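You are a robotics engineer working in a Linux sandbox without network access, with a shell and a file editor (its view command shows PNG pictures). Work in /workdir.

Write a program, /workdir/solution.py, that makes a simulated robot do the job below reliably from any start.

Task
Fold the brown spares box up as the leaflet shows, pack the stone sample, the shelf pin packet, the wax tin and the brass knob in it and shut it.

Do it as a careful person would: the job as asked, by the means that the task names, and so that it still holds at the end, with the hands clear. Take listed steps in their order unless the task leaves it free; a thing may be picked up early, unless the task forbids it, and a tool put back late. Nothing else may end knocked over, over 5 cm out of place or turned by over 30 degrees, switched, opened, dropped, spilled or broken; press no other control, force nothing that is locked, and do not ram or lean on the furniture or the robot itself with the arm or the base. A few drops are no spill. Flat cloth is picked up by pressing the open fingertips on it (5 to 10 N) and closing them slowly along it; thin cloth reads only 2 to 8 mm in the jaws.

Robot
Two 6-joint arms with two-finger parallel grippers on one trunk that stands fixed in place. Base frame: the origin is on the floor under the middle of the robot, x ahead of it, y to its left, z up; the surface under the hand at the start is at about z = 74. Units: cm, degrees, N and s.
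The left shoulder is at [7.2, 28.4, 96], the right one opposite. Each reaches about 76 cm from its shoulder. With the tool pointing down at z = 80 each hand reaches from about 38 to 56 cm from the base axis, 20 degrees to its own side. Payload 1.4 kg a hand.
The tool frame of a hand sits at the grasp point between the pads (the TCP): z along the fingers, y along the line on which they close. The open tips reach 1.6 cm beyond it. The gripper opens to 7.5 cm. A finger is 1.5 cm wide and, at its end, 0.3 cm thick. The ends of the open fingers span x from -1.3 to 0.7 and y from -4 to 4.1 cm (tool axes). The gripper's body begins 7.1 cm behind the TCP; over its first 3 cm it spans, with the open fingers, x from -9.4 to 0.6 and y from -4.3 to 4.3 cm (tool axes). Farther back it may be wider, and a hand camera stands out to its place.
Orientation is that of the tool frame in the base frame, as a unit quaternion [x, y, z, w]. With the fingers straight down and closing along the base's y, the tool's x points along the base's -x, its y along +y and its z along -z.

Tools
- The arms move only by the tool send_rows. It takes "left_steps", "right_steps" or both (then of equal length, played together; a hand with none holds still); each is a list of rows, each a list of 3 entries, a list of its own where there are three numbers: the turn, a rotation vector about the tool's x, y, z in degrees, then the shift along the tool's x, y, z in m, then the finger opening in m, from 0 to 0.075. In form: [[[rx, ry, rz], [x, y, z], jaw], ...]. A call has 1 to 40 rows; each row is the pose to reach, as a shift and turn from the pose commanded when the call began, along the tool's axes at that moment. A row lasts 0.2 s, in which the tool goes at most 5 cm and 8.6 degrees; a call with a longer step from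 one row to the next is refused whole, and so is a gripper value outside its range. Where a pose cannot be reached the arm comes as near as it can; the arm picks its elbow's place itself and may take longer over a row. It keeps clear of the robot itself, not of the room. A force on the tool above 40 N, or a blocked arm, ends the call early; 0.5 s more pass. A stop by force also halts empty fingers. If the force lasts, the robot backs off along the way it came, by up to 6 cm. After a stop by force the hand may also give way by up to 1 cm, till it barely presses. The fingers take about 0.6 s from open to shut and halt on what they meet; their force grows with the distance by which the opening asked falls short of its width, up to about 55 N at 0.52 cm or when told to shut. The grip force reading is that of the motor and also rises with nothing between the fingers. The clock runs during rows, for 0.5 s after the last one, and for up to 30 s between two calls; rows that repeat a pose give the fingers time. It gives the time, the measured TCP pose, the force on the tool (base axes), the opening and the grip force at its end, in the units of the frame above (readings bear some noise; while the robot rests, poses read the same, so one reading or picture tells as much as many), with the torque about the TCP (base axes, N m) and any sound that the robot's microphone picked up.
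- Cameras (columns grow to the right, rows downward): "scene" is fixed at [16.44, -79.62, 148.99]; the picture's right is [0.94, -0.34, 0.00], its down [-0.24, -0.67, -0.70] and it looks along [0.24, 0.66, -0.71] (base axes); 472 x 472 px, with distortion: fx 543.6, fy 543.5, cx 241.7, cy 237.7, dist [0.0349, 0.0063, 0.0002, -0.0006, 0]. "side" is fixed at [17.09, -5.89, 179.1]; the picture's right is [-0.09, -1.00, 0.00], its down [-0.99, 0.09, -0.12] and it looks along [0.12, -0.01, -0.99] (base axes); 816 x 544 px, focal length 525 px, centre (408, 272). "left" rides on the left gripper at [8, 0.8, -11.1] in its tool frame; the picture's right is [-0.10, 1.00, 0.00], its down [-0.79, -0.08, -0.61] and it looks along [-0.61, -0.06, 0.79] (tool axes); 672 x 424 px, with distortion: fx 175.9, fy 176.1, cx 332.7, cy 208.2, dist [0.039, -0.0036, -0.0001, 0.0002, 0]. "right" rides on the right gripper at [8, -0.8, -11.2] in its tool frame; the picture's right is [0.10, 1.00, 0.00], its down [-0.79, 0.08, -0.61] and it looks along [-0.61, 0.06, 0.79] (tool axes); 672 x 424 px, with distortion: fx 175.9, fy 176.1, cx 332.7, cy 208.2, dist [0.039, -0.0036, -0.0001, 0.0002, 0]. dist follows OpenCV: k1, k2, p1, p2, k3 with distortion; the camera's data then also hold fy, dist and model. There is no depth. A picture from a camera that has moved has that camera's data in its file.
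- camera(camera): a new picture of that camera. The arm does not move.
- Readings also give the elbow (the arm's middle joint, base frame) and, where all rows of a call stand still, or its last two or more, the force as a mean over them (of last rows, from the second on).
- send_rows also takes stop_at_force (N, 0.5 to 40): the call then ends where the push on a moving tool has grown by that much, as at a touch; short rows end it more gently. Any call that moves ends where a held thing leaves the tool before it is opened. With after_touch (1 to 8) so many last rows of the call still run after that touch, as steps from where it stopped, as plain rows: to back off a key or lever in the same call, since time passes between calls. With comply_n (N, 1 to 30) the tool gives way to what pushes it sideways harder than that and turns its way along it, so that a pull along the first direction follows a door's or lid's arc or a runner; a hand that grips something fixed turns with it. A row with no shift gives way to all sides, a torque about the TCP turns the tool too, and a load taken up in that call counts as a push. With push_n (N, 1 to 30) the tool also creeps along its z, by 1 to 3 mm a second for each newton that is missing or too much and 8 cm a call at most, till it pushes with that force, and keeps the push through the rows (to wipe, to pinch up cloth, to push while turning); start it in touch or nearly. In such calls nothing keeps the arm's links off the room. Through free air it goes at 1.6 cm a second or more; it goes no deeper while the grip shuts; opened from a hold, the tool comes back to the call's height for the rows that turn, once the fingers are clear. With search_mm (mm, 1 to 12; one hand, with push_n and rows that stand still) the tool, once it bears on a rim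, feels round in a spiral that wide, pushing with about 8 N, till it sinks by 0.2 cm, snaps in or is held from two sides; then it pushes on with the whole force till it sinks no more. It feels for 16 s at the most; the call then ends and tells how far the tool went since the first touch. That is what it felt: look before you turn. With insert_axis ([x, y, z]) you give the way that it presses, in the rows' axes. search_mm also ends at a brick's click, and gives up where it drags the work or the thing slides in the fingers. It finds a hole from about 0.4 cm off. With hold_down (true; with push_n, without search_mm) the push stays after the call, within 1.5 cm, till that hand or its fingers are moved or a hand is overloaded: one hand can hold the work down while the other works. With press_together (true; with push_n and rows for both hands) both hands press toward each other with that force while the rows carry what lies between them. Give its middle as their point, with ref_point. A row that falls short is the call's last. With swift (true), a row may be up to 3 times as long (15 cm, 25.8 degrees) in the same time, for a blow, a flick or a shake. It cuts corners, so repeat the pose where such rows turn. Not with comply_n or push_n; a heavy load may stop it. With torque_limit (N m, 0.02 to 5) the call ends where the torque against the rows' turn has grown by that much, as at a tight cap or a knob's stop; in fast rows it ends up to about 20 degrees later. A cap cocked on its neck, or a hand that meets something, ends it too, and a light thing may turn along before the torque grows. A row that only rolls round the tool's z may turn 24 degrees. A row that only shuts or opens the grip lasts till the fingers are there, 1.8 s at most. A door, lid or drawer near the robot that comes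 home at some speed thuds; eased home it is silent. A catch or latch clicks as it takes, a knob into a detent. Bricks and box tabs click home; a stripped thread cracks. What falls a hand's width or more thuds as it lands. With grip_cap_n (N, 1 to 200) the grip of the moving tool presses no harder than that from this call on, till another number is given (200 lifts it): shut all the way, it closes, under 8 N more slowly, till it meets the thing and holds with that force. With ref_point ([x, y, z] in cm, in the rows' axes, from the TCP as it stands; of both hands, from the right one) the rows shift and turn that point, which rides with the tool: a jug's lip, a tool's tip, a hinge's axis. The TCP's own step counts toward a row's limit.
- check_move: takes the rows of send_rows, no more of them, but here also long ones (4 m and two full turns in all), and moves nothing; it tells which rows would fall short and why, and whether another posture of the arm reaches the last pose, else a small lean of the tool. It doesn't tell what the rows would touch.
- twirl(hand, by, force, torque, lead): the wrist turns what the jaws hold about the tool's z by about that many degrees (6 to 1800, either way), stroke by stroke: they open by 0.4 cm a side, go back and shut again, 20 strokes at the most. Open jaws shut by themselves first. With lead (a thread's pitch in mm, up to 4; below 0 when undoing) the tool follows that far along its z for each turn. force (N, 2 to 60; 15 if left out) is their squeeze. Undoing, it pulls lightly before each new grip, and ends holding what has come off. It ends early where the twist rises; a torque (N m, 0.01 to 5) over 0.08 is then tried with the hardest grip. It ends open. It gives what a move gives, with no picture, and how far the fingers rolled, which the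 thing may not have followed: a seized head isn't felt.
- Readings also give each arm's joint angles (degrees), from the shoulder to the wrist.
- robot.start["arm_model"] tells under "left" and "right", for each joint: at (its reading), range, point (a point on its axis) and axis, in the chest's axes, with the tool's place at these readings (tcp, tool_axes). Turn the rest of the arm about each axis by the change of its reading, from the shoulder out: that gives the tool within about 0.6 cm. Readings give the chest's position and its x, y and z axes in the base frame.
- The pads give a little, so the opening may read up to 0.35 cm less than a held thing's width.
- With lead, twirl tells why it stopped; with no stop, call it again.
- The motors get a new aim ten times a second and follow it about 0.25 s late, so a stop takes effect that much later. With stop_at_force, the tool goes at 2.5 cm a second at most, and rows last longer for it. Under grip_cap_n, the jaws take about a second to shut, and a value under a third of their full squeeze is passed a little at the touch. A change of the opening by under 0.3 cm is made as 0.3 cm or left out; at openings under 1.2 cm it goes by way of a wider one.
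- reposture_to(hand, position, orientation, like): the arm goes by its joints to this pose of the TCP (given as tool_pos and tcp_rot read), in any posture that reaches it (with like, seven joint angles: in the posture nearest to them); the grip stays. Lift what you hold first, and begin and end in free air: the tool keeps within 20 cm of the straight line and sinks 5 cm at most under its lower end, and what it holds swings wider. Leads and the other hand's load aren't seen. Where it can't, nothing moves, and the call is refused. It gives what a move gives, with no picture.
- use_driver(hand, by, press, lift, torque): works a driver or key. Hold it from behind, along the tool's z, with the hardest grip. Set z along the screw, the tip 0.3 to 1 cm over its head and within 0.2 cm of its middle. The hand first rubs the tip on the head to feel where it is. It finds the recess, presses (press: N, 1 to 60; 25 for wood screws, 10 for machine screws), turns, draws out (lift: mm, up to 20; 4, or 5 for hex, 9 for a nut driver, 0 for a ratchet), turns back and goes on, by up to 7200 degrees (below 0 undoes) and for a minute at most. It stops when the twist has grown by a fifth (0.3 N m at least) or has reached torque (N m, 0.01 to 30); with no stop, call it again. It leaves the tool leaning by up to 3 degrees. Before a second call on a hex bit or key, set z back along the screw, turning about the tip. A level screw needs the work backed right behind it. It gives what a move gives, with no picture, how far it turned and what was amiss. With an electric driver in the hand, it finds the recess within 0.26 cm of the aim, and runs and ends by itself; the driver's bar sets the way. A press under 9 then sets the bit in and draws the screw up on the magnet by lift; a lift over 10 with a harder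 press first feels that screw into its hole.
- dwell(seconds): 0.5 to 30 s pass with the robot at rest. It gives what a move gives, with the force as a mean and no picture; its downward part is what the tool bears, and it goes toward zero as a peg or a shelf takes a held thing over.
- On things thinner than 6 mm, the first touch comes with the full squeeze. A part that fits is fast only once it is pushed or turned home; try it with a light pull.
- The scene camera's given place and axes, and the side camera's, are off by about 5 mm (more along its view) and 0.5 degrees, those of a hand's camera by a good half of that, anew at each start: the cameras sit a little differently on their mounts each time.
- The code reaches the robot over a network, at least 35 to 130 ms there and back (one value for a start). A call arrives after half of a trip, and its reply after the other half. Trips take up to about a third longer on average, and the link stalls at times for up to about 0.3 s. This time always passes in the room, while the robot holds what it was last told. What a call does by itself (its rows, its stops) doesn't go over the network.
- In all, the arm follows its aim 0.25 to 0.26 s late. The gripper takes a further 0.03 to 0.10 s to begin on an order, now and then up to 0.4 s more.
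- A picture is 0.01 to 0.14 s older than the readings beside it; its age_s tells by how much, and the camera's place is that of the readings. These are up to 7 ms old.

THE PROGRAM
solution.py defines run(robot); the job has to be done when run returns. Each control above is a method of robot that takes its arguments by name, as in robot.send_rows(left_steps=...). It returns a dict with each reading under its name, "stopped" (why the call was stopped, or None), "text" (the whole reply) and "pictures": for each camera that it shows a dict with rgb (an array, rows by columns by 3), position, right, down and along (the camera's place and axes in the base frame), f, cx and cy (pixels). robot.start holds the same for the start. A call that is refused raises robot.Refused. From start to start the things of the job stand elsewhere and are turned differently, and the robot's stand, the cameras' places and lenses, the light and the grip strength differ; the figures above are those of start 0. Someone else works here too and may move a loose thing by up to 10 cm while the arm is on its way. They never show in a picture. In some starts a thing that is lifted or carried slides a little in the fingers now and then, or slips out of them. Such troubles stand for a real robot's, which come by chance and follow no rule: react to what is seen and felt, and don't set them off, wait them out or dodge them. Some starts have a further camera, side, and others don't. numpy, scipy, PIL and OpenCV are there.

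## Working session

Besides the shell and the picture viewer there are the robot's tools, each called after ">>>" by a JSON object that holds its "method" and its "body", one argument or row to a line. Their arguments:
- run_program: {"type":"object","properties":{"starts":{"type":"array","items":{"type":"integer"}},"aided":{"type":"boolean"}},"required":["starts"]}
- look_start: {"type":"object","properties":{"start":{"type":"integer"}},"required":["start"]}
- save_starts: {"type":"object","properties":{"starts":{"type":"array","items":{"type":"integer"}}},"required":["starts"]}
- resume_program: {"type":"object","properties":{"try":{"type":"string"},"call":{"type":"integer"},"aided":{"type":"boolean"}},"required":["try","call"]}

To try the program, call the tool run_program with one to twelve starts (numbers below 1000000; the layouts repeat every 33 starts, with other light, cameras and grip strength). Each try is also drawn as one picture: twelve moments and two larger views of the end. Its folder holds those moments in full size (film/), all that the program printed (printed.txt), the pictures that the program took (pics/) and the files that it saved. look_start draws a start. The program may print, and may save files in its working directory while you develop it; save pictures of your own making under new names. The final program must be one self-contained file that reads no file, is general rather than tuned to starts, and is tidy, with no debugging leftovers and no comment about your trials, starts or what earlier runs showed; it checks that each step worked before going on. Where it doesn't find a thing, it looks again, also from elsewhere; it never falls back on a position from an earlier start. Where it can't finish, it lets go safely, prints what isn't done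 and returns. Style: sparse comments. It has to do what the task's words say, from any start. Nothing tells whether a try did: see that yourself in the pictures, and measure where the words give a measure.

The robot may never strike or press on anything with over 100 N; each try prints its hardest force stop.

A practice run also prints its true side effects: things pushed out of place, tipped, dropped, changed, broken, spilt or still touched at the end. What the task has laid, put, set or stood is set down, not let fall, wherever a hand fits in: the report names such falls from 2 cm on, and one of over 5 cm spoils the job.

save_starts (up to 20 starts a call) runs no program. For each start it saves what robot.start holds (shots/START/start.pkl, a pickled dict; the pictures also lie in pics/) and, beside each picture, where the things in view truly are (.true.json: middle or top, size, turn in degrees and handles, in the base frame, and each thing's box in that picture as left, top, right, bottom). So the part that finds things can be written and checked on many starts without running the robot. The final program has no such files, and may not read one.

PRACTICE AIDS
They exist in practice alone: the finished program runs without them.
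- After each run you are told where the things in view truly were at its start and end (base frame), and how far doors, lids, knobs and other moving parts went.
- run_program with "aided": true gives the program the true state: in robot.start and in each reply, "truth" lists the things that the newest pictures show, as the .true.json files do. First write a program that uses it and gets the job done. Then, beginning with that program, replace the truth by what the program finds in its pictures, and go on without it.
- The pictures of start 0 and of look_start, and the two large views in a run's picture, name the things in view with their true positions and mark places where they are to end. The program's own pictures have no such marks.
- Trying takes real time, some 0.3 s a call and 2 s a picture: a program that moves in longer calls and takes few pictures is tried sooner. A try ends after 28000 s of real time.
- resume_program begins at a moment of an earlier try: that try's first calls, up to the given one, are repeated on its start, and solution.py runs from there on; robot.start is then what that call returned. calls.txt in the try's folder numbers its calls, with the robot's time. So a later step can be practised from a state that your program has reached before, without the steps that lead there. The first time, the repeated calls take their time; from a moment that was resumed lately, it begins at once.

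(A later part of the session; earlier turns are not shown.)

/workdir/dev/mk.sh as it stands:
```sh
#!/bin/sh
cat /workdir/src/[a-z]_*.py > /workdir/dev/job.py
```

```bash
cd /workdir; grep -A42 "STATE brass" runs/077_start69/log.txt | cut -c1-170; for s in 68 71 76; do grep -h "SEEN bring" runs/077_start$s/log.txt; done;  grep -h "SEEN tuck" runs/06[123]*/log.txt | awk '{printf "%s/%s ", $6,$8}'; echo; for r in 077; do grep -h -A1 "put_in.*w7\.[45]" runs/${r}_*/log.txt | grep THING; done | awk '{printf "%s(%s %s) ", substr($2,1,2),$5,$6} END{print ""}'
```

```text
STATE brass call 412 t 820 | 40.1,-0.7,-1 RS:89 RFE:90 RBE:86 LFE:90 front:90 top:90 back:37 LS:89 inner:90 RW:97 LBE:86 LW:96 lid:20 flap:66
419 SEEN look_at_lid:1814 38.7,-0.3,-0.8 err -1.4,0.4,0.2 sup 538/623 back:35[37](30/37) lid:22[20](36/36) flap:65[66](44/46) LW:98[96](43/44) RW:98[97](51/56)
420 shut_lid:1994 L 21.4,16.3,12.6 e0.5,0.3,0.1 w0.00 F[-3  0  1] R -8.0,-18.1,11.9 e0.0,-0.1,-0.1 w0.00 F[-2  2 -1] | 40.1,-0.7,-1 
421 shut_lid:1995 L 21.0,5.4,12.6 e0.2,-0.1,0.1 w0.00 F[-1  1  1] | 40.1,-0.7,-1 
422 push_lid:1914 L 0.7,4.4,9.8 e0.2,-0.1,-0.0 w0.00 F[ 4 -1  0] | 35.3,-2.4,13 RBE:88 back:64 LBE:88 lid:54
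425 SEEN bring_lid_down:1971 33.9,-2.4,13.2 err -1.4,0.3,0.2 sup 74/110 lid:27[54](1/3)
426 shut_lid:1999 L 14.5,4.6,10.0 e0.1,0.1,0.0 w0.00 F[-5  3  1] | 33.3,-2.8,23 RBE:84 back:29 LBE:86 lid:40
TROUBLE the box slides away under the push
427 release:2042 R -4.3,-14.2,10.1 e0.2,0.0,0.1 w7.45 F[ 0 -1  1] | 33.3,-2.8,23 
428 release:2042 L 14.6,4.5,9.9 e0.1,-0.1,-0.0 w2.50 F[-5  2  0] | 33.3,-2.8,23 back:34
429 retreat:2052 L 5.8,28.7,18.0 e-0.1,-0.1,-0.0 w2.50 F[ 1 -1  0] | 33.3,-2.8,23 
431 retreat:2052 R -6.3,-23.8,18.1 e0.2,-0.0,0.1 w7.45 F[-3 -1 -1] | 33.3,-2.8,23 lid:36
435 SEEN fold_till:1609 31.9,-2.4,23.2 err -1.1,0.9,0.2 sup 181/214 back:32[34](6/8) lid:38[36](5/5) flap:67[66](0/0)
445 SEEN fold_till:1610 31.9,-2.5,23.3 err -1.2,0.9,0.3 sup 727/821 back:32[34](56/63) lid:38[36](47/48) flap:64[66](49/50)
446 take_front:1770 R -6.7,-10.6,9.4 e-0.1,-0.0,0.0 w4.95 F[-3  1  1] | 33.3,-2.8,23 
447 take_front:1770 R -6.7,-6.0,2.7 e-0.0,0.0,-0.1 w0.60 F[-1 -1  1] | 33.3,-2.8,23 
448 slide_to:1398 R -6.9,-6.1,2.7 e-0.2,-0.1,-0.1 w0.60 F[-4 -1  3] | 39.3,-0.4,1 
449 slide_to:1399 R -6.8,-6.0,2.8 e-0.1,0.0,-0.0 w0.60 F[-4 -2  0] | 39.5,-0.3,0 
450 square_up:1903 R -6.5,-6.0,2.8 e0.1,0.0,0.0 w2.98 F[-3 -2  1] | 39.5,-0.3,0 
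451 square_up:1903 R -6.2,-10.4,9.5 e0.5,0.1,0.1 w2.98 F[ 0  1 -1] | 39.5,-0.3,0 
458 SEEN look_at_lid:1814 38.1,0.0,0.8 err -1.4,0.3,0.8 sup 571/656 back:32[34](45/53) lid:37[35](35/35) flap:64[66](62/65) LW:98[96](41/41) RW:98[97](52/55)
459 shut_lid:1994 L 18.9,16.1,13.6 e0.4,0.1,0.0 w0.00 F[-4  0  0] R -7.9,-18.2,12.0 e0.1,-0.2,-0.0 w0.00 F[-2  1 -1] | 39.5,-0.3,0 
460 shut_lid:1995 L 18.5,5.4,13.7 e0.0,-0.1,0.2 w0.00 F[-4  2  2] | 39.5,-0.3,0 
461 push_lid:1914 L 8.3,4.6,12.0 e-0.1,0.1,-0.3 w0.00 F[ 4 -2 -1] | 39.5,-0.3,0 RBE:87 back:54 lid:53
462 half_shut:1955 R 12.2,-14.5,7.7 e0.8,0.0,-0.1 w0.00 F[-3  0  1] | 39.5,-0.3,0 
463 half_shut:1956 R 11.4,-4.5,5.8 e0.1,-0.0,-0.0 w0.00 F[-6 -1  1] | 39.5,-0.3,0 
464 half_shut:1957 R 11.3,-4.6,5.5 e-0.1,-0.1,-0.3 w0.00 F[ 4  0 -1] | 39.5,-0.3,0 
465 half_shut:1959 L 0.3,4.5,9.9 e0.0,0.0,-0.1 w0.00 F[ 4  0 -1] R 6.5,-4.5,6.3 e0.1,0.0,-0.0 w0.00 F[ 4 -1 -1] | 39.5,-0.3,0 RBE:90 back:90 LBE:90 lid:59
466 half_shut:1962 R 7.1,-14.5,9.3 e0.2,-0.0,0.0 w0.00 F[-3  1  0] | 39.5,-0.3,0 
469 SEEN bring_lid_down:1971 38.0,-0.1,1.1 err -1.5,0.2,1.1 sup 65/79 lid:60[59](4/4)
470 push_lid:1914 L 0.4,4.5,9.7 e0.1,-0.0,-0.0 w0.00 F[ 4 -1 -1] | 39.5,-0.3,0 
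471 tuck_flap:1928 L 0.4,4.5,9.8 e0.0,-0.0,0.0 w0.00 F[ 4 -1  0] | 39.5,-0.3,0 
472 tuck_flap:1930 R -9.7,2.1,7.9 e-0.2,0.1,0.0 w0.00 F[-1 -1  0] | 39.5,-0.3,0 
473 tuck_flap:1933 R -8.3,1.7,7.6 e-0.0,-0.3,-0.3 w0.00 F[0 0 3] | 39.5,-0.3,0 
474 tuck_flap:1933 R -6.8,2.1,7.1 e-0.1,0.1,0.1 w0.00 F[-4 -2  1] | 39.5,-0.3,0 lid:65 flap:77
475 tuck_flap:1933 R -5.5,2.0,6.4 e-0.3,0.0,-0.2 w0.00 F[-3 -1  1] | 39.5,-0.3,0 flap:97
476 tuck_flap:1934 R -5.5,2.0,6.4 e-0.2,0.0,-0.2 w0.00 F[-3  1 -2] | 39.5,-0.3,0 
477 tuck_flap:1935 L -0.1,4.2,7.8 e0.5,-0.3,0.2 w0.00 F[1 0 2] R -5.8,1.8,6.1 e-0.3,-0.2,-0.4 w0.00 F[-1  0  0] | 39.5,-0.4,1 lid:78 flap:104
478 tuck_flap:1937 L -0.5,4.4,7.6 e0.2,-0.1,-0.0 w0.00 F[ 3 -1  0] | 39.5,-0.4,1 lid:80
479 tuck_flap:1939 R -7.2,-14.0,12.3 e0.8,-0.0,0.3 w0.00 F[ 1  2 -2] | 39.5,-0.4,1 back:87 flap:94
480 push_lid:1914 L -1.2,4.7,6.6 e-0.3,0.2,-0.1 w0.00 F[0 0 2] | 39.5,-0.4,1 lid:85
481 push_lid:1914 L -1.3,4.5,5.2 e-0.3,0.0,0.1 w0.00 F[-1  1  6] | 39.5,-0.4,1 back:90 lid:93 flap:87
482 wait 5 | 39.5,-0.4,1 
424 SEEN bring_lid_down:1971 38.6,-0.2,-0.7 err -0.9,-0.2,-0.7 sup 102/121 lid:59[58](12/12)
532 SEEN bring_lid_down:1971 38.9,-0.4,-0.6 err -0.1,-0.4,-0.6 sup 103/122 lid:61[61](11/11)
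408 SEEN bring_lid_down:1971 38.8,-0.3,-0.8 err -0.6,0.1,0.2 sup 88/103 lid:58[57](8/8)
-0.8,-0.0,0.1/98/109 -0.6,-0.2,-0.1/96/109 0.5,0.2,-0.1/79/95 -0.1,-0.1,0.5/76/88 -1.1,0.0,1.1/73/83 -0.7,0.5,0.5/121/142 0.0,-0.1,-0.2/108/121 -0.7,-0.5,0.4/87/106 0.4,0.2,0.4/87/98 -0.7,-0.3,-0.6/60/73 0.5,0.3,0.3/94/116 0.2,0.4,0.3/116/138 -0.5,-0.5,-0.3/92/115 -0.3,0.0,0.6/86/106 0.2,-0.3,-0.3/85/102 -0.5,-0.3,-0.6/86/105 0.8,0.8,0.8/101/113 -1.0,0.0,-0.4/92/107 -0.5,-0.2,-1.2/86/138 -0.6,-0.1,-1.3/97/125 -0.9,0.1,-0.7/84/118 0.3,-0.3,-1.0/97/109 0.1,-0.1,0.3/72/87 0.3,-0.2,0.4/73/88 0.2,-0.1,0.0/72/87 0.2,-0.0,-0.1/87/101 0.2,-0.1,0.6/69/81 0.2,-0.1,0.5/70/81 -0.9,-0.7,-0.9/75/90 0.4,-0.4,-0.1/53/65 -1.0,-0.0,-0.5/101/116 0.1,0.0,-0.5/105/116 -0.2,0.0,0.4/57/72 -1.3,-0.4,-0.6/93/105 
sa(-0.8,-0.9 1) pa(-0.8,-0.2 0) ti( ) kn(-0.8,-0.1 0) sa(-1.2,-0.5 2) pa(-1.5,0.2 0) ti(-1.0,0.5 0) kn(-1.4,0.3 0) sa(0.1,-1.1 2) pa(-0.3,-0.2 0) ti(-0.1,0.1 0) kn(-0.1,-0.1 0) sa(-0.3,-0.6 4) pa(-0.6,-0.1 0) ti(-0.4,0.4 0) kn( ) 
```

```bash
cd /workdir; cmp solution.py dev/job_076.py && echo same; wc solution.py; ls runs | tail -20
```

```text
same
 2085 11568 89893 solution.py
072_start56
073_start56
074_start56
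075_start55
076_start66
076_start67
076_start68
076_start69
076_start70
076_start71
076_start72
076_start73
076_start74
076_start75
076_start76
076_start77
077_start68
077_start69
077_start71
077_start76
```

View /workdir/runs/076_start70/film.png

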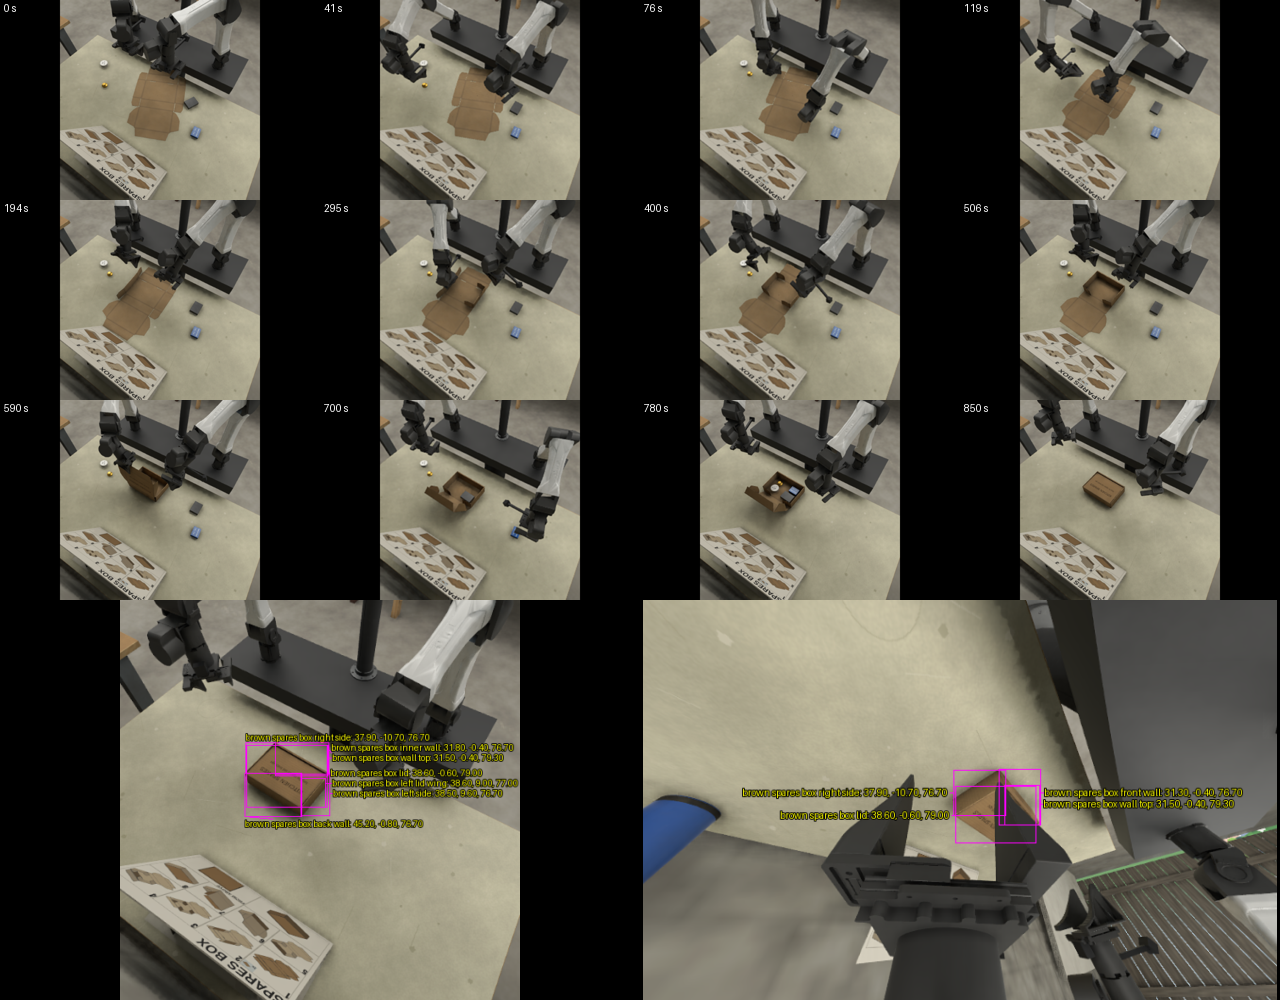

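```bash
cd /workdir; ls src; wc -l src/*; cat src/h_lid.py
```

```text
a_geometry.py
b_arm.py
c_vision.py
d_cell.py
e_things.py
f_blank.py
g_walls.py
h_lid.py
z_run.py
  211 src/a_geometry.py
  139 src/b_arm.py
  359 src/c_vision.py
  257 src/d_cell.py
  210 src/e_things.py
  137 src/f_blank.py
  331 src/g_walls.py
  363 src/h_lid.py
   78 src/z_run.py
 2085 total


# ---------------------------------------------------------------- folding the back wall and the lid

LID_X = 6.87
LEANING = 28
LID_PLACE = flat(38.3, 0, 0)
UPRIGHT = frames({'back': 90})
AT_WING = (15, 25, 35), (-3, 14, 18)
FROM_AFAR = (45, 5, 80), (-1, 21, 9)
AT_FLAP = (45, 18, 70), (-6, 17, 10)
AT_LID = (25, 15, 70), (2, 17, 17)


def as_on(panel, **angles):
    """Carries poses that are meant for the upright lid along with one of its panels."""
    return frames(angles)[panel] @ inv(UPRIGHT[panel])


def lid_frame(cell):
    return cell.box @ as_on('lid', **cell.angles)


def tip_back(cell, attempt, hand):
    """Tips the box onto its back wall, which creases it and lifts the lid off the table."""
    other, G = OTHER[hand], side_grip(cell, hand, 3, 50, 88)

    def tipped(a, box=WORLD):
        return box @ shift(z=min(a / 25, 0.7)) @ about(ry(a), (6.95, 0, 0)) @ G, 0

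    if not cell.reaches({hand: [(drawn_back(G, 8), 4), (G, 4)]}, cell.box):
        keep_in_place(cell, 0.5)
    if is_cramped(cell):
        hold_out(cell, other, side_grip(cell, other, -1), 40)
        take_card(cell, hand, G)
        let_go(cell, other)
        go_home(cell, other)
    else:
        go_home(cell, other)
        take_card(cell, hand, G)
    start, cell.box = cell.box, flat(33, -4, 37)
    cell.move(hand, *[tipped(37 * k ** 0.7, blend(start, cell.box, k)) for k in sweep(0.1, 1, 0.1)],
              frame=WORLD, speed=1.5)
    cell.move(hand, *[tipped(a) for a in sweep(40, 92, 6.5)])
    cell.wait(4)
    cell.move(hand, *[tipped(a) for a in sweep(92, 35, 8)])
    cell.box = shift(4) @ cell.box
    cell.move(hand, *[tipped(a) for a in sweep(30, 2, 6)], hold=1)
    cell.move(hand, (cell.aim(hand), 3), hold=2)
    cell.move(hand, (raised(cell.aim(hand), 9), 3))
    cell.angles['back'] = 31


def start_back(cell):
    fold_till(cell, {'back': Crease(0, 60, 31, 20), 'lid': Crease(-8, 20, 3)}, tip_back, 'left',
              stops=[AT_LID, FROM_FRONT])


def raise_lid(cell, hand):
    """Pinches the lid across a wing, stands it up and draws the box square to the robot."""
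    g = SIDE[hand]
    G = pinch((-sin(33), -g * cos(33), 0), (1, 0, 0), (18.7, g * 8.5, CARD / 2))

    def grip(slope):
        return frames({'back': slope - 5, 'lid': 5})['lid'] @ G

    slope = cell.angles['back'] + cell.angles['lid']
    take_card(cell, hand, frames(cell.angles)['lid'] @ G, gap=5)
    cell.move(hand, *[(grip(a), 0) for a in sweep(slope + 5, 70, 7)], hold=1)
    cell.box = flat(34, 0, 0)
    cell.move(hand, (grip(90), 0), speed=1.5, spin=4, hold=1)
    cell.settle(hand)
    cell.box = flat(33.4, 0, 0)
    cell.angles.update(back=80, lid=9)


def top_grip(hand):
    return astride(hand, LID_X, 15.6, 0, y=5.5, roll=35)[0]


def check_lid(cell, hand, **more):
    """A look by the free hand while the other holds the lid."""
    return look(cell, {'back': Crease(68, 92), 'lid': Crease(-4, 24), **more}, [AT_WING, AT_LID], [hand])


def hand_over(cell, hand):
    """This hand takes the lid by its top, and the other lets go."""
    for tries_left in 2, 1, 0:
        P = inv(cell.box) @ lid_frame(cell) @ top_grip(hand)
        try:
            travel(cell, {hand: (drawn_back(P, 10), 4)})
            take_card(cell, hand, P)
            return let_go(cell, OTHER[hand], 3.5, 10)
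        except Trouble:
            if not tries_left:
                raise
            let_go(cell, hand, 4, 10)
            check_lid(cell, hand)


def fold_wing(cell, hand):
    """Sweeps the wing round till it lies nearly flat on the lid, so that it springs back to square."""
    g, name = SIDE[hand], hand + ' wing'

    def tip(a, r=3.1):
        return at(ry(-np.interp(a, (60, 150), (0, 20))) @ lean(hand, 45, 0, 90),
                  (LID_X - r * sin(a), g * (9.75 + r * cos(a)), 14), 0)

    for attempt in range(4):
        frame, rest = lid_frame(cell), cell.angles.get(name, 0)
        start = tip(rest - 35, 4)
        travel(cell, {hand: (drawn_back(start[0], 6), 0)}, frame)
        cell.move(hand, start, *[tip(a) for a in sweep(rest - 10, 182 + 4 * attempt, 15)], frame=frame, speed=1)
        cell.settle(hand, 0.7)
        cell.wait(4 + 2 * attempt)
        cell.relax(hand)
        cell.move(hand, *[tip(a) for a in (160, 130, 100, 70)], tip(60, 5), (drawn_back(tip(60, 5)[0], 5), 0),
                  frame=frame, speed=1.5)
        cell.angles[name] = 90
        if not check_lid(cell, hand, **{name: Crease(-10, 115, 93, 89)}):
            return
    raise Trouble(f'the {name} does not stay folded')


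def take_front(cell, hand):
    take_card(cell, hand, astride(hand, -6.65, 2.8, 0, y=6, roll=35)[0], 30, 5, 0.9)


def crease_hinge(cell, hand):
    """With the lid held by its top and the box by its front, bends its hinge and brings it back."""
    G = top_grip(hand)

    def grip(back, lid):
        return as_on('lid', back=back, lid=lid) @ G, 0

    cell.box = LID_PLACE
    cell.move(hand, grip(80, 9), speed=1.5, hold=1)
    cell.settle(hand)
    take_front(cell, OTHER[hand])
    cell.relax(hand)
    cell.move(hand, *[grip(90 - a, a) for a in sweep(10, 50, 6.5)])
    cell.wait(3)
    cell.move(hand, grip(50, 40), grip(68, 30), hold=1)
    cell.angles.update(back=68, lid=30)


def fold_flap(cell, hand):
    """Slides the fingers up the lid onto the flap and bends it, while the other hand still holds the box."""
    G = astride(hand, LID_X, 20.3, 0, y=3.5, roll=22)[0]

    def grip(back, lid, flap):
        taut = 0.6 * ramp(flap, 0, 36)
        return shift(taut / 2, 0, taut) @ as_on('flap', back=back, lid=lid, flap=flap) @ G

    cell.move(hand, (cell.aim(hand), 1.2), (grip(68, 30, 0), 1.2), speed=2, hold=2)
    cell.settle(hand, 0.7, 0.8)
    shut_on_card(cell, hand, (cell.aim(hand), 1.2))
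    cell.relax(hand)
    cell.move(hand, *[(grip(68 - 33 * k, 30 - 12 * k, 120 * k), 0) for k in sweep(0.05, 1, 0.05)])
    cell.wait(3)
    cell.move(hand, *[(grip(35 + 7 * k, 18 + 10 * k, 120 - 53 * k), 0) for k in sweep(0.25, 1, 0.25)])
    let_go(cell, hand, 2.5, 6)
    let_go(cell, OTHER[hand])
    cell.angles.update(back=34, lid=26, flap=65)


def look_at_lid(cell):
    creases = {'back': Crease(20, 95), 'lid': Crease(0, 100), 'flap': Crease(-10, 120, 65, 45),
               'left wing': Crease(60, 115), 'right wing': Crease(60, 115)}
    return look(cell, creases, [AT_LID, AT_WING])


def put_lid_up(cell):
    try:
        raise_lid(cell, 'left')
    except Trouble:
        withdraw(cell)
        look(cell, {'back': Crease(0, 80), 'lid': Crease(-8, 30)}, [AT_LID, FROM_FRONT])
        raise
    check_lid(cell, 'right')


def put_wing_in(cell, hand):
    hand_over(cell, OTHER[hand])
    fold_wing(cell, hand)


def put_flap_in(cell):
    crease_hinge(cell, 'left')
    fold_flap(cell, 'left')
    if look_at_lid(cell):
        raise Trouble('the flap does not stay folded')


# ---------------------------------------------------------------- packing and shutting

def free_slot(cell, hand, name):
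    """The place in the thing's row that is nearest to this hand and has room for thing and fingertips."""
    (width, length, _), (x, yaw) = THINGS[name].size, THINGS[name].slot
    half = np.array([width / 2 + 0.9, length / 2] if yaw else [length / 2, width / 2 + 0.9])
    taken = [apply(inv(cell.box) @ P, solid(other))[:, :2] for other, P in cell.things.items()
             if other != name and is_packed(cell, other)]

    def room(y):
        return sum(min(0.6, np.maximum(c.min(0) - (x, y) - half, (x, y) - half - c.max(0)).max()) for c in taken)
    most = min(5.2, 7.6 - (length if yaw else width) / 2)
    return x, max(SIDE[hand] * sweep(most, -most, 0.4), key=room), yaw


def put_in(cell, name):
    """Carries the thing low to the box, over its wall, and sets it down in its row."""
    hand, G = pick(cell, name)
    x, y, yaw = free_slot(cell, hand, name)
    start, g, inside = cell.things[name] @ G, SIDE[hand], is_packed(cell, name)
    cell.things[name] = None

    def over(x, y, z, yaw=yaw):
        return cell.box @ pose(lean(hand, 0, 0, yaw), (x, y, G[2, 3] + CARD + z))

    if not inside:
        beside = over(-3, g * 19, 2.8)
        halfway = pose(over(0, 0, 0, 20)[:3, :3], (raised(start, 2.8)[:3, 3] + beside[:3, 3]) / 2)
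        carry(cell, hand, name, [raised(start, 2.8), halfway, beside], speed=2)
    high = raised(start, 6.8) if inside else over(-3, g * 17, 6.8)
    carry(cell, hand, name, [high, over(x - 1, y, 6.8), over(x, y, 3)], speed=2, hold=1)
    set_down(cell, hand, name, over(x, y, 0), 0.9, 6)
    cell.move(hand, (over(-2 if yaw else 1.5, (y + g * 5) / 2, 8), OPEN), frame=WORLD, hold=1)
    cell.things[name] = spot_near(cell, hand, name, cell.box, 10)
    go_home(cell, hand)


def pack(cell, name):
    """Packs the thing from wherever it lies, clear of where the wings and the flap will come down."""
    if cell.things[name] is None:
        look_at_lid(cell)
        search(cell, [name])
    if is_packed(cell, name):
        if approach(cell, name)[0] is None:
            return
    elif card_distance(placed(cell.box, cell.angles), [cell.things[name][:3, 3]])[0] < radius(name) + 5:
        park(cell, name)
        look_at_lid(cell)
    put_in(cell, name)
    if cell.things[name] is None:
        search(cell, [name])
    corners = apply(inv(cell.box) @ cell.things[name], solid(name))
    if not is_packed(cell, name) or corners[:, 0].min() < -6 or abs(corners[:, 1]).max() > 9.1:
        cell.things[name] = None
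        raise Trouble(f'the {name} does not lie well in the box')


def square_up(cell):
    """Draws the open box back to its place by the front wall, if it has slid or turned."""
    x, y, _, _, _, yaw = difference(LID_PLACE, cell.box) / (1 if cell.angles['lid'] < LEANING else 0.6)
    if (not -1.2 < x < 1.5 or abs(y) > 3 or abs(yaw) > 6) and cell.angles['back'] < 60:
        hand = 'left' if yaw < 0 else 'right'
        take_front(cell, hand)
        slide_to(cell, hand, LID_PLACE)
        let_go(cell, hand)
        look_at_lid(cell)


def on_lid(hand, back, lid, spot, gap=0.45):
    """The shut fingertips on the outside of the lid."""
    p = apply(frames({'back': back, 'lid': lid})['lid'], (spot, SIDE[hand] * 4.5, -gap))
    return at(lean(hand, 52, -10, 90) if spot < 15 else lean(hand, 45, -8, 90), p, 0)


def push_lid(cell, hand, *way):
    cell.move(hand, *way, speed=0.8, hold=1)
    if norm(cell.arms[hand].miss()) > 1.5:
        raise Trouble('the lid jams')


def tuck_flap(cell, hand, depth):
    """Guides the flap's edge in behind the front wall while the other hand pushes the half-shut lid down."""
    pusher = OTHER[hand]

    def tuck(x, z, pitch=30, y=-2):
        return astride(hand, x, z, 0, 0, pitch, y, 50)

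    spot = np.clip(apply(inv(frames(cell.angles)['lid']), cell.tip(pusher))[0], 17.5, 24)
    push_lid(cell, pusher, on_lid(pusher, 90, 60, spot))
    cell.settle(pusher)
    x, _, z = apply(frames({**cell.angles, 'lid': 60})['flap'], (29.85, 0, 0))
    cell.move(hand, tuck(x - 1.5, 11, 20, 13), tuck(x - 1.5, z - 1.6, 20, 8), tuck(x - 1.3, z - 1.6, 25))
    for stop in (x, z - 1.6), ((x + depth) / 2, z / 2 + 2.3), (depth, 6.6):
        cell.arms[hand].trim(0.7, 1.2)
        cell.move(hand, tuck(*stop), speed=0.6)
    cell.settle(hand, 0.7, 1.2)
    cell.move_both({pusher: [on_lid(pusher, 90, a, spot) for a in (72, 77)],
                    hand: [tuck(depth, 6.6), tuck(depth - 0.2, 6.5)]}, speed=0.4, hold=1)
    cell.settle(pusher, 0.7, 1)
    cell.relax(hand)
    cell.move(hand, tuck(-7.8, 7.2), tuck(-8, 12, 15, 14))
    push_lid(cell, pusher, on_lid(pusher, 90, 84, spot))
    return spot


def half_shut(cell, hand):
    """If the lid leans far over, the other hand brings the back wall up, or the wings would land on the back ears."""
    rest, helper = cell.angles['lid'], OTHER[hand]
    if rest < LEANING:
        way = (65, rest + 8, 18.6), (78, rest + 13, 19.4), (90, rest + 17, 20.2), (90, 59, 20)
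        return push_lid(cell, hand, *[on_lid(hand, *stop) for stop in way])

    def beside(back, lid):
        return shift(0, SIDE[helper] * 10, 2) @ on_lid(helper, back, lid, 13.2, 1.6)[0], 0

    push_lid(cell, hand, on_lid(hand, 55, 50, 20.3))
    travel(cell, {helper: beside(55, 50)})
    cell.move(helper, on_lid(helper, 55, 50, 13.2, 1.6), speed=1.5, hold=1)
    cell.settle(helper, 0.7, 1)
    way = (62, 42), (74, 36), (86, 40), (90, 48), (90, 59)
    cell.move_both({h: [on_lid(h, *stop, spot) for stop in way] for h, spot in ((hand, 20.3), (helper, 13.2))},
                   speed=0.5, hold=1)
    cell.relax(helper)
    cell.move(helper, on_lid(helper, 90, 59, 13.2, 1.6), beside(90, 59))


def bring_lid_down(cell, hand):
    """Pushes the lid over till it is half shut, has the flap tucked in, and presses the lid home."""
    half_shut(cell, hand)
    start = cell.box
    for depth in -5.25, -4.95, -4.7:
        cell.angles.update(back=90, lid=60)
        look(cell, {'lid': Crease(30, 80)}, [AT_FLAP], [OTHER[hand]])
        if (apart(start, cell.box) > (2, 7)).any():
            raise Trouble('the box slides away under the push')
        try:
            spot = tuck_flap(cell, OTHER[hand], depth)
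            push_lid(cell, hand, on_lid(hand, 90, 95, spot))
            cell.wait(5)
            cell.relax(hand)
            return cell.move(hand, on_lid(hand, 90, 90, spot, 10))
        except Trouble as trouble:
            print(trouble)
            cell.relax(hand)
            cell.move(hand, on_lid(hand, 90, 59, 20), speed=0.8, hold=1)
    raise Trouble('the flap does not go in')


def shut_lid(cell, attempt, hand):
    """One hand comes in behind the lid and shuts it; if it can't, it lets the lid back gently."""
    def behind(y):
        x, _, z = apply(frames(cell.angles)['lid'], (25.35, 0, 0))
        return at(lean(hand, 45, 12, 90), (x + 2.4, SIDE[hand] * y, z - 1.6), 0)

    square_up(cell)
    travel(cell, {hand: behind(16), OTHER[hand]: astride(OTHER[hand], -8, 12, 0, 0, 15, 18, 50)})
    cell.move(hand, behind(5.5), speed=2)
    try:
        bring_lid_down(cell, hand)
    except Trouble:
        cell.move(hand, *[on_lid(hand, back, 42, 20) for back in (85, 65, 45, 30)], speed=1)
        raise
    cell.wait(3)


def shut(cell):
    look_at_lid(cell)
    creases = {'back': Crease(20, 95, 88, 80), 'lid': Crease(10, 100, 93, 86), 'flap': Crease(0, 110, 87)}
    fold_till(cell, creases, shut_lid, 'left', stops=[FROM_AFAR, AT_LID, AT_WING])
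```

```bash
cd /workdir; cat L.sh; cat S.sh; for s in 68 69 71 76; do echo == $s; grep -n "shut" runs/077_start$s/log.txt | head -5; done; awk '/== *shut|step shut|^shut/{f=1} f' runs/077_start69/log.txt | cut -c1-220 | head -70
```

```text
#!/bin/sh
# L.sh run [pattern]: logs of a run
for d in /workdir/runs/$1*; do echo "== $(basename $d)"; grep -v "stops so far\|hardest press" $d/log.txt | grep -E "${2:-.}" | cut -c1-${3:-200}; done
#!/bin/sh
# S.sh 'args': stub solution calling the harness
/workdir/dev/mk.sh
cat > /workdir/solution.py <<X
import sys
sys.path.insert(0,'/workdir/dev')
import harness
$2
def run(robot): harness.run(robot,$1)
X
== 68
351:419 shut_lid:1994 L 21.1,16.2,12.4 e0.1,0.2,-0.0 w0.00 F[-6 -1  0] R -8.1,-18.2,11.9 e-0.1,-0.2,-0.1 w0.00 F[-2  1 -1] | 39.5,0.0,0 
352:420 shut_lid:1995 L 20.8,5.4,12.5 e-0.1,-0.1,0.1 w0.00 F[-6  1  0] | 39.5,0.0,0 
371:449 SEEN shut 38.6,-0.2,-0.6 err -0.9,-0.2,-0.6
372:STATE shut call 449 t 851 | 39.5,0.0,0 RS:90 RFE:90 LS:90 RBE:90 LBE:90 front:90 top:90 LFE:90 inner:90 back:89 LW:96 lid:94 RW:96 flap:87
== 69
351:420 shut_lid:1994 L 21.4,16.3,12.6 e0.5,0.3,0.1 w0.00 F[-3  0  1] R -8.0,-18.1,11.9 e0.0,-0.1,-0.1 w0.00 F[-2  2 -1] | 40.1,-0.7,-1 
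352:421 shut_lid:1995 L 21.0,5.4,12.6 e0.2,-0.1,0.1 w0.00 F[-1  1  1] | 40.1,-0.7,-1 
355:426 shut_lid:1999 L 14.5,4.6,10.0 e0.1,0.1,0.0 w0.00 F[-5  3  1] | 33.3,-2.8,23 RBE:84 back:29 LBE:86 lid:40
370:459 shut_lid:1994 L 18.9,16.1,13.6 e0.4,0.1,0.0 w0.00 F[-4  0  0] R -7.9,-18.2,12.0 e0.1,-0.2,-0.0 w0.00 F[-2  1 -1] | 39.5,-0.3,0 
371:460 shut_lid:1995 L 18.5,5.4,13.7 e0.0,-0.1,0.2 w0.00 F[-4  2  2] | 39.5,-0.3,0 
== 71
426:527 shut_lid:1994 L 20.0,16.1,13.7 e0.5,0.1,0.3 w0.00 F[-5 -1 -1] R -7.9,-18.2,11.9 e0.1,-0.2,-0.1 w0.00 F[-3  1  0] | 39.1,0.0,0 
427:528 shut_lid:1995 L 19.4,5.4,13.6 e-0.1,-0.1,0.2 w0.00 F[-6  2  0] | 39.1,0.0,0 
446:557 SEEN shut 38.9,-0.4,-0.2 err -0.2,-0.4,-0.2
447:STATE shut call 557 t 1066 | 39.1,0.0,0 LFE:90 LS:89 RFE:90 RS:89 front:90 top:89 LBE:90 inner:90 RBE:90 back:90 LW:96 lid:93 flap:88 RW:96
== 76
341:403 shut_lid:1994 L 22.0,16.2,12.4 e0.6,0.2,0.2 w0.00 F[-5  0  0] R -8.0,-18.2,11.8 e0.0,-0.2,-0.2 w0.00 F[-2  1 -1] | 39.4,-0.4,-1 
342:404 shut_lid:1995 L 21.4,5.4,12.4 e0.0,-0.1,0.3 w0.00 F[-5  2  1] | 39.4,-0.4,-1 
361:433 SEEN shut 38.9,-0.3,-0.7 err -0.5,0.1,0.3
362:STATE shut call 433 t 844 | 39.4,-0.4,-1 LFE:90 LS:89 RFE:90 RS:89 front:90 top:90 inner:90 LBE:90 RBE:90 back:90 RW:97 LW:96 lid:93 flap:88
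```

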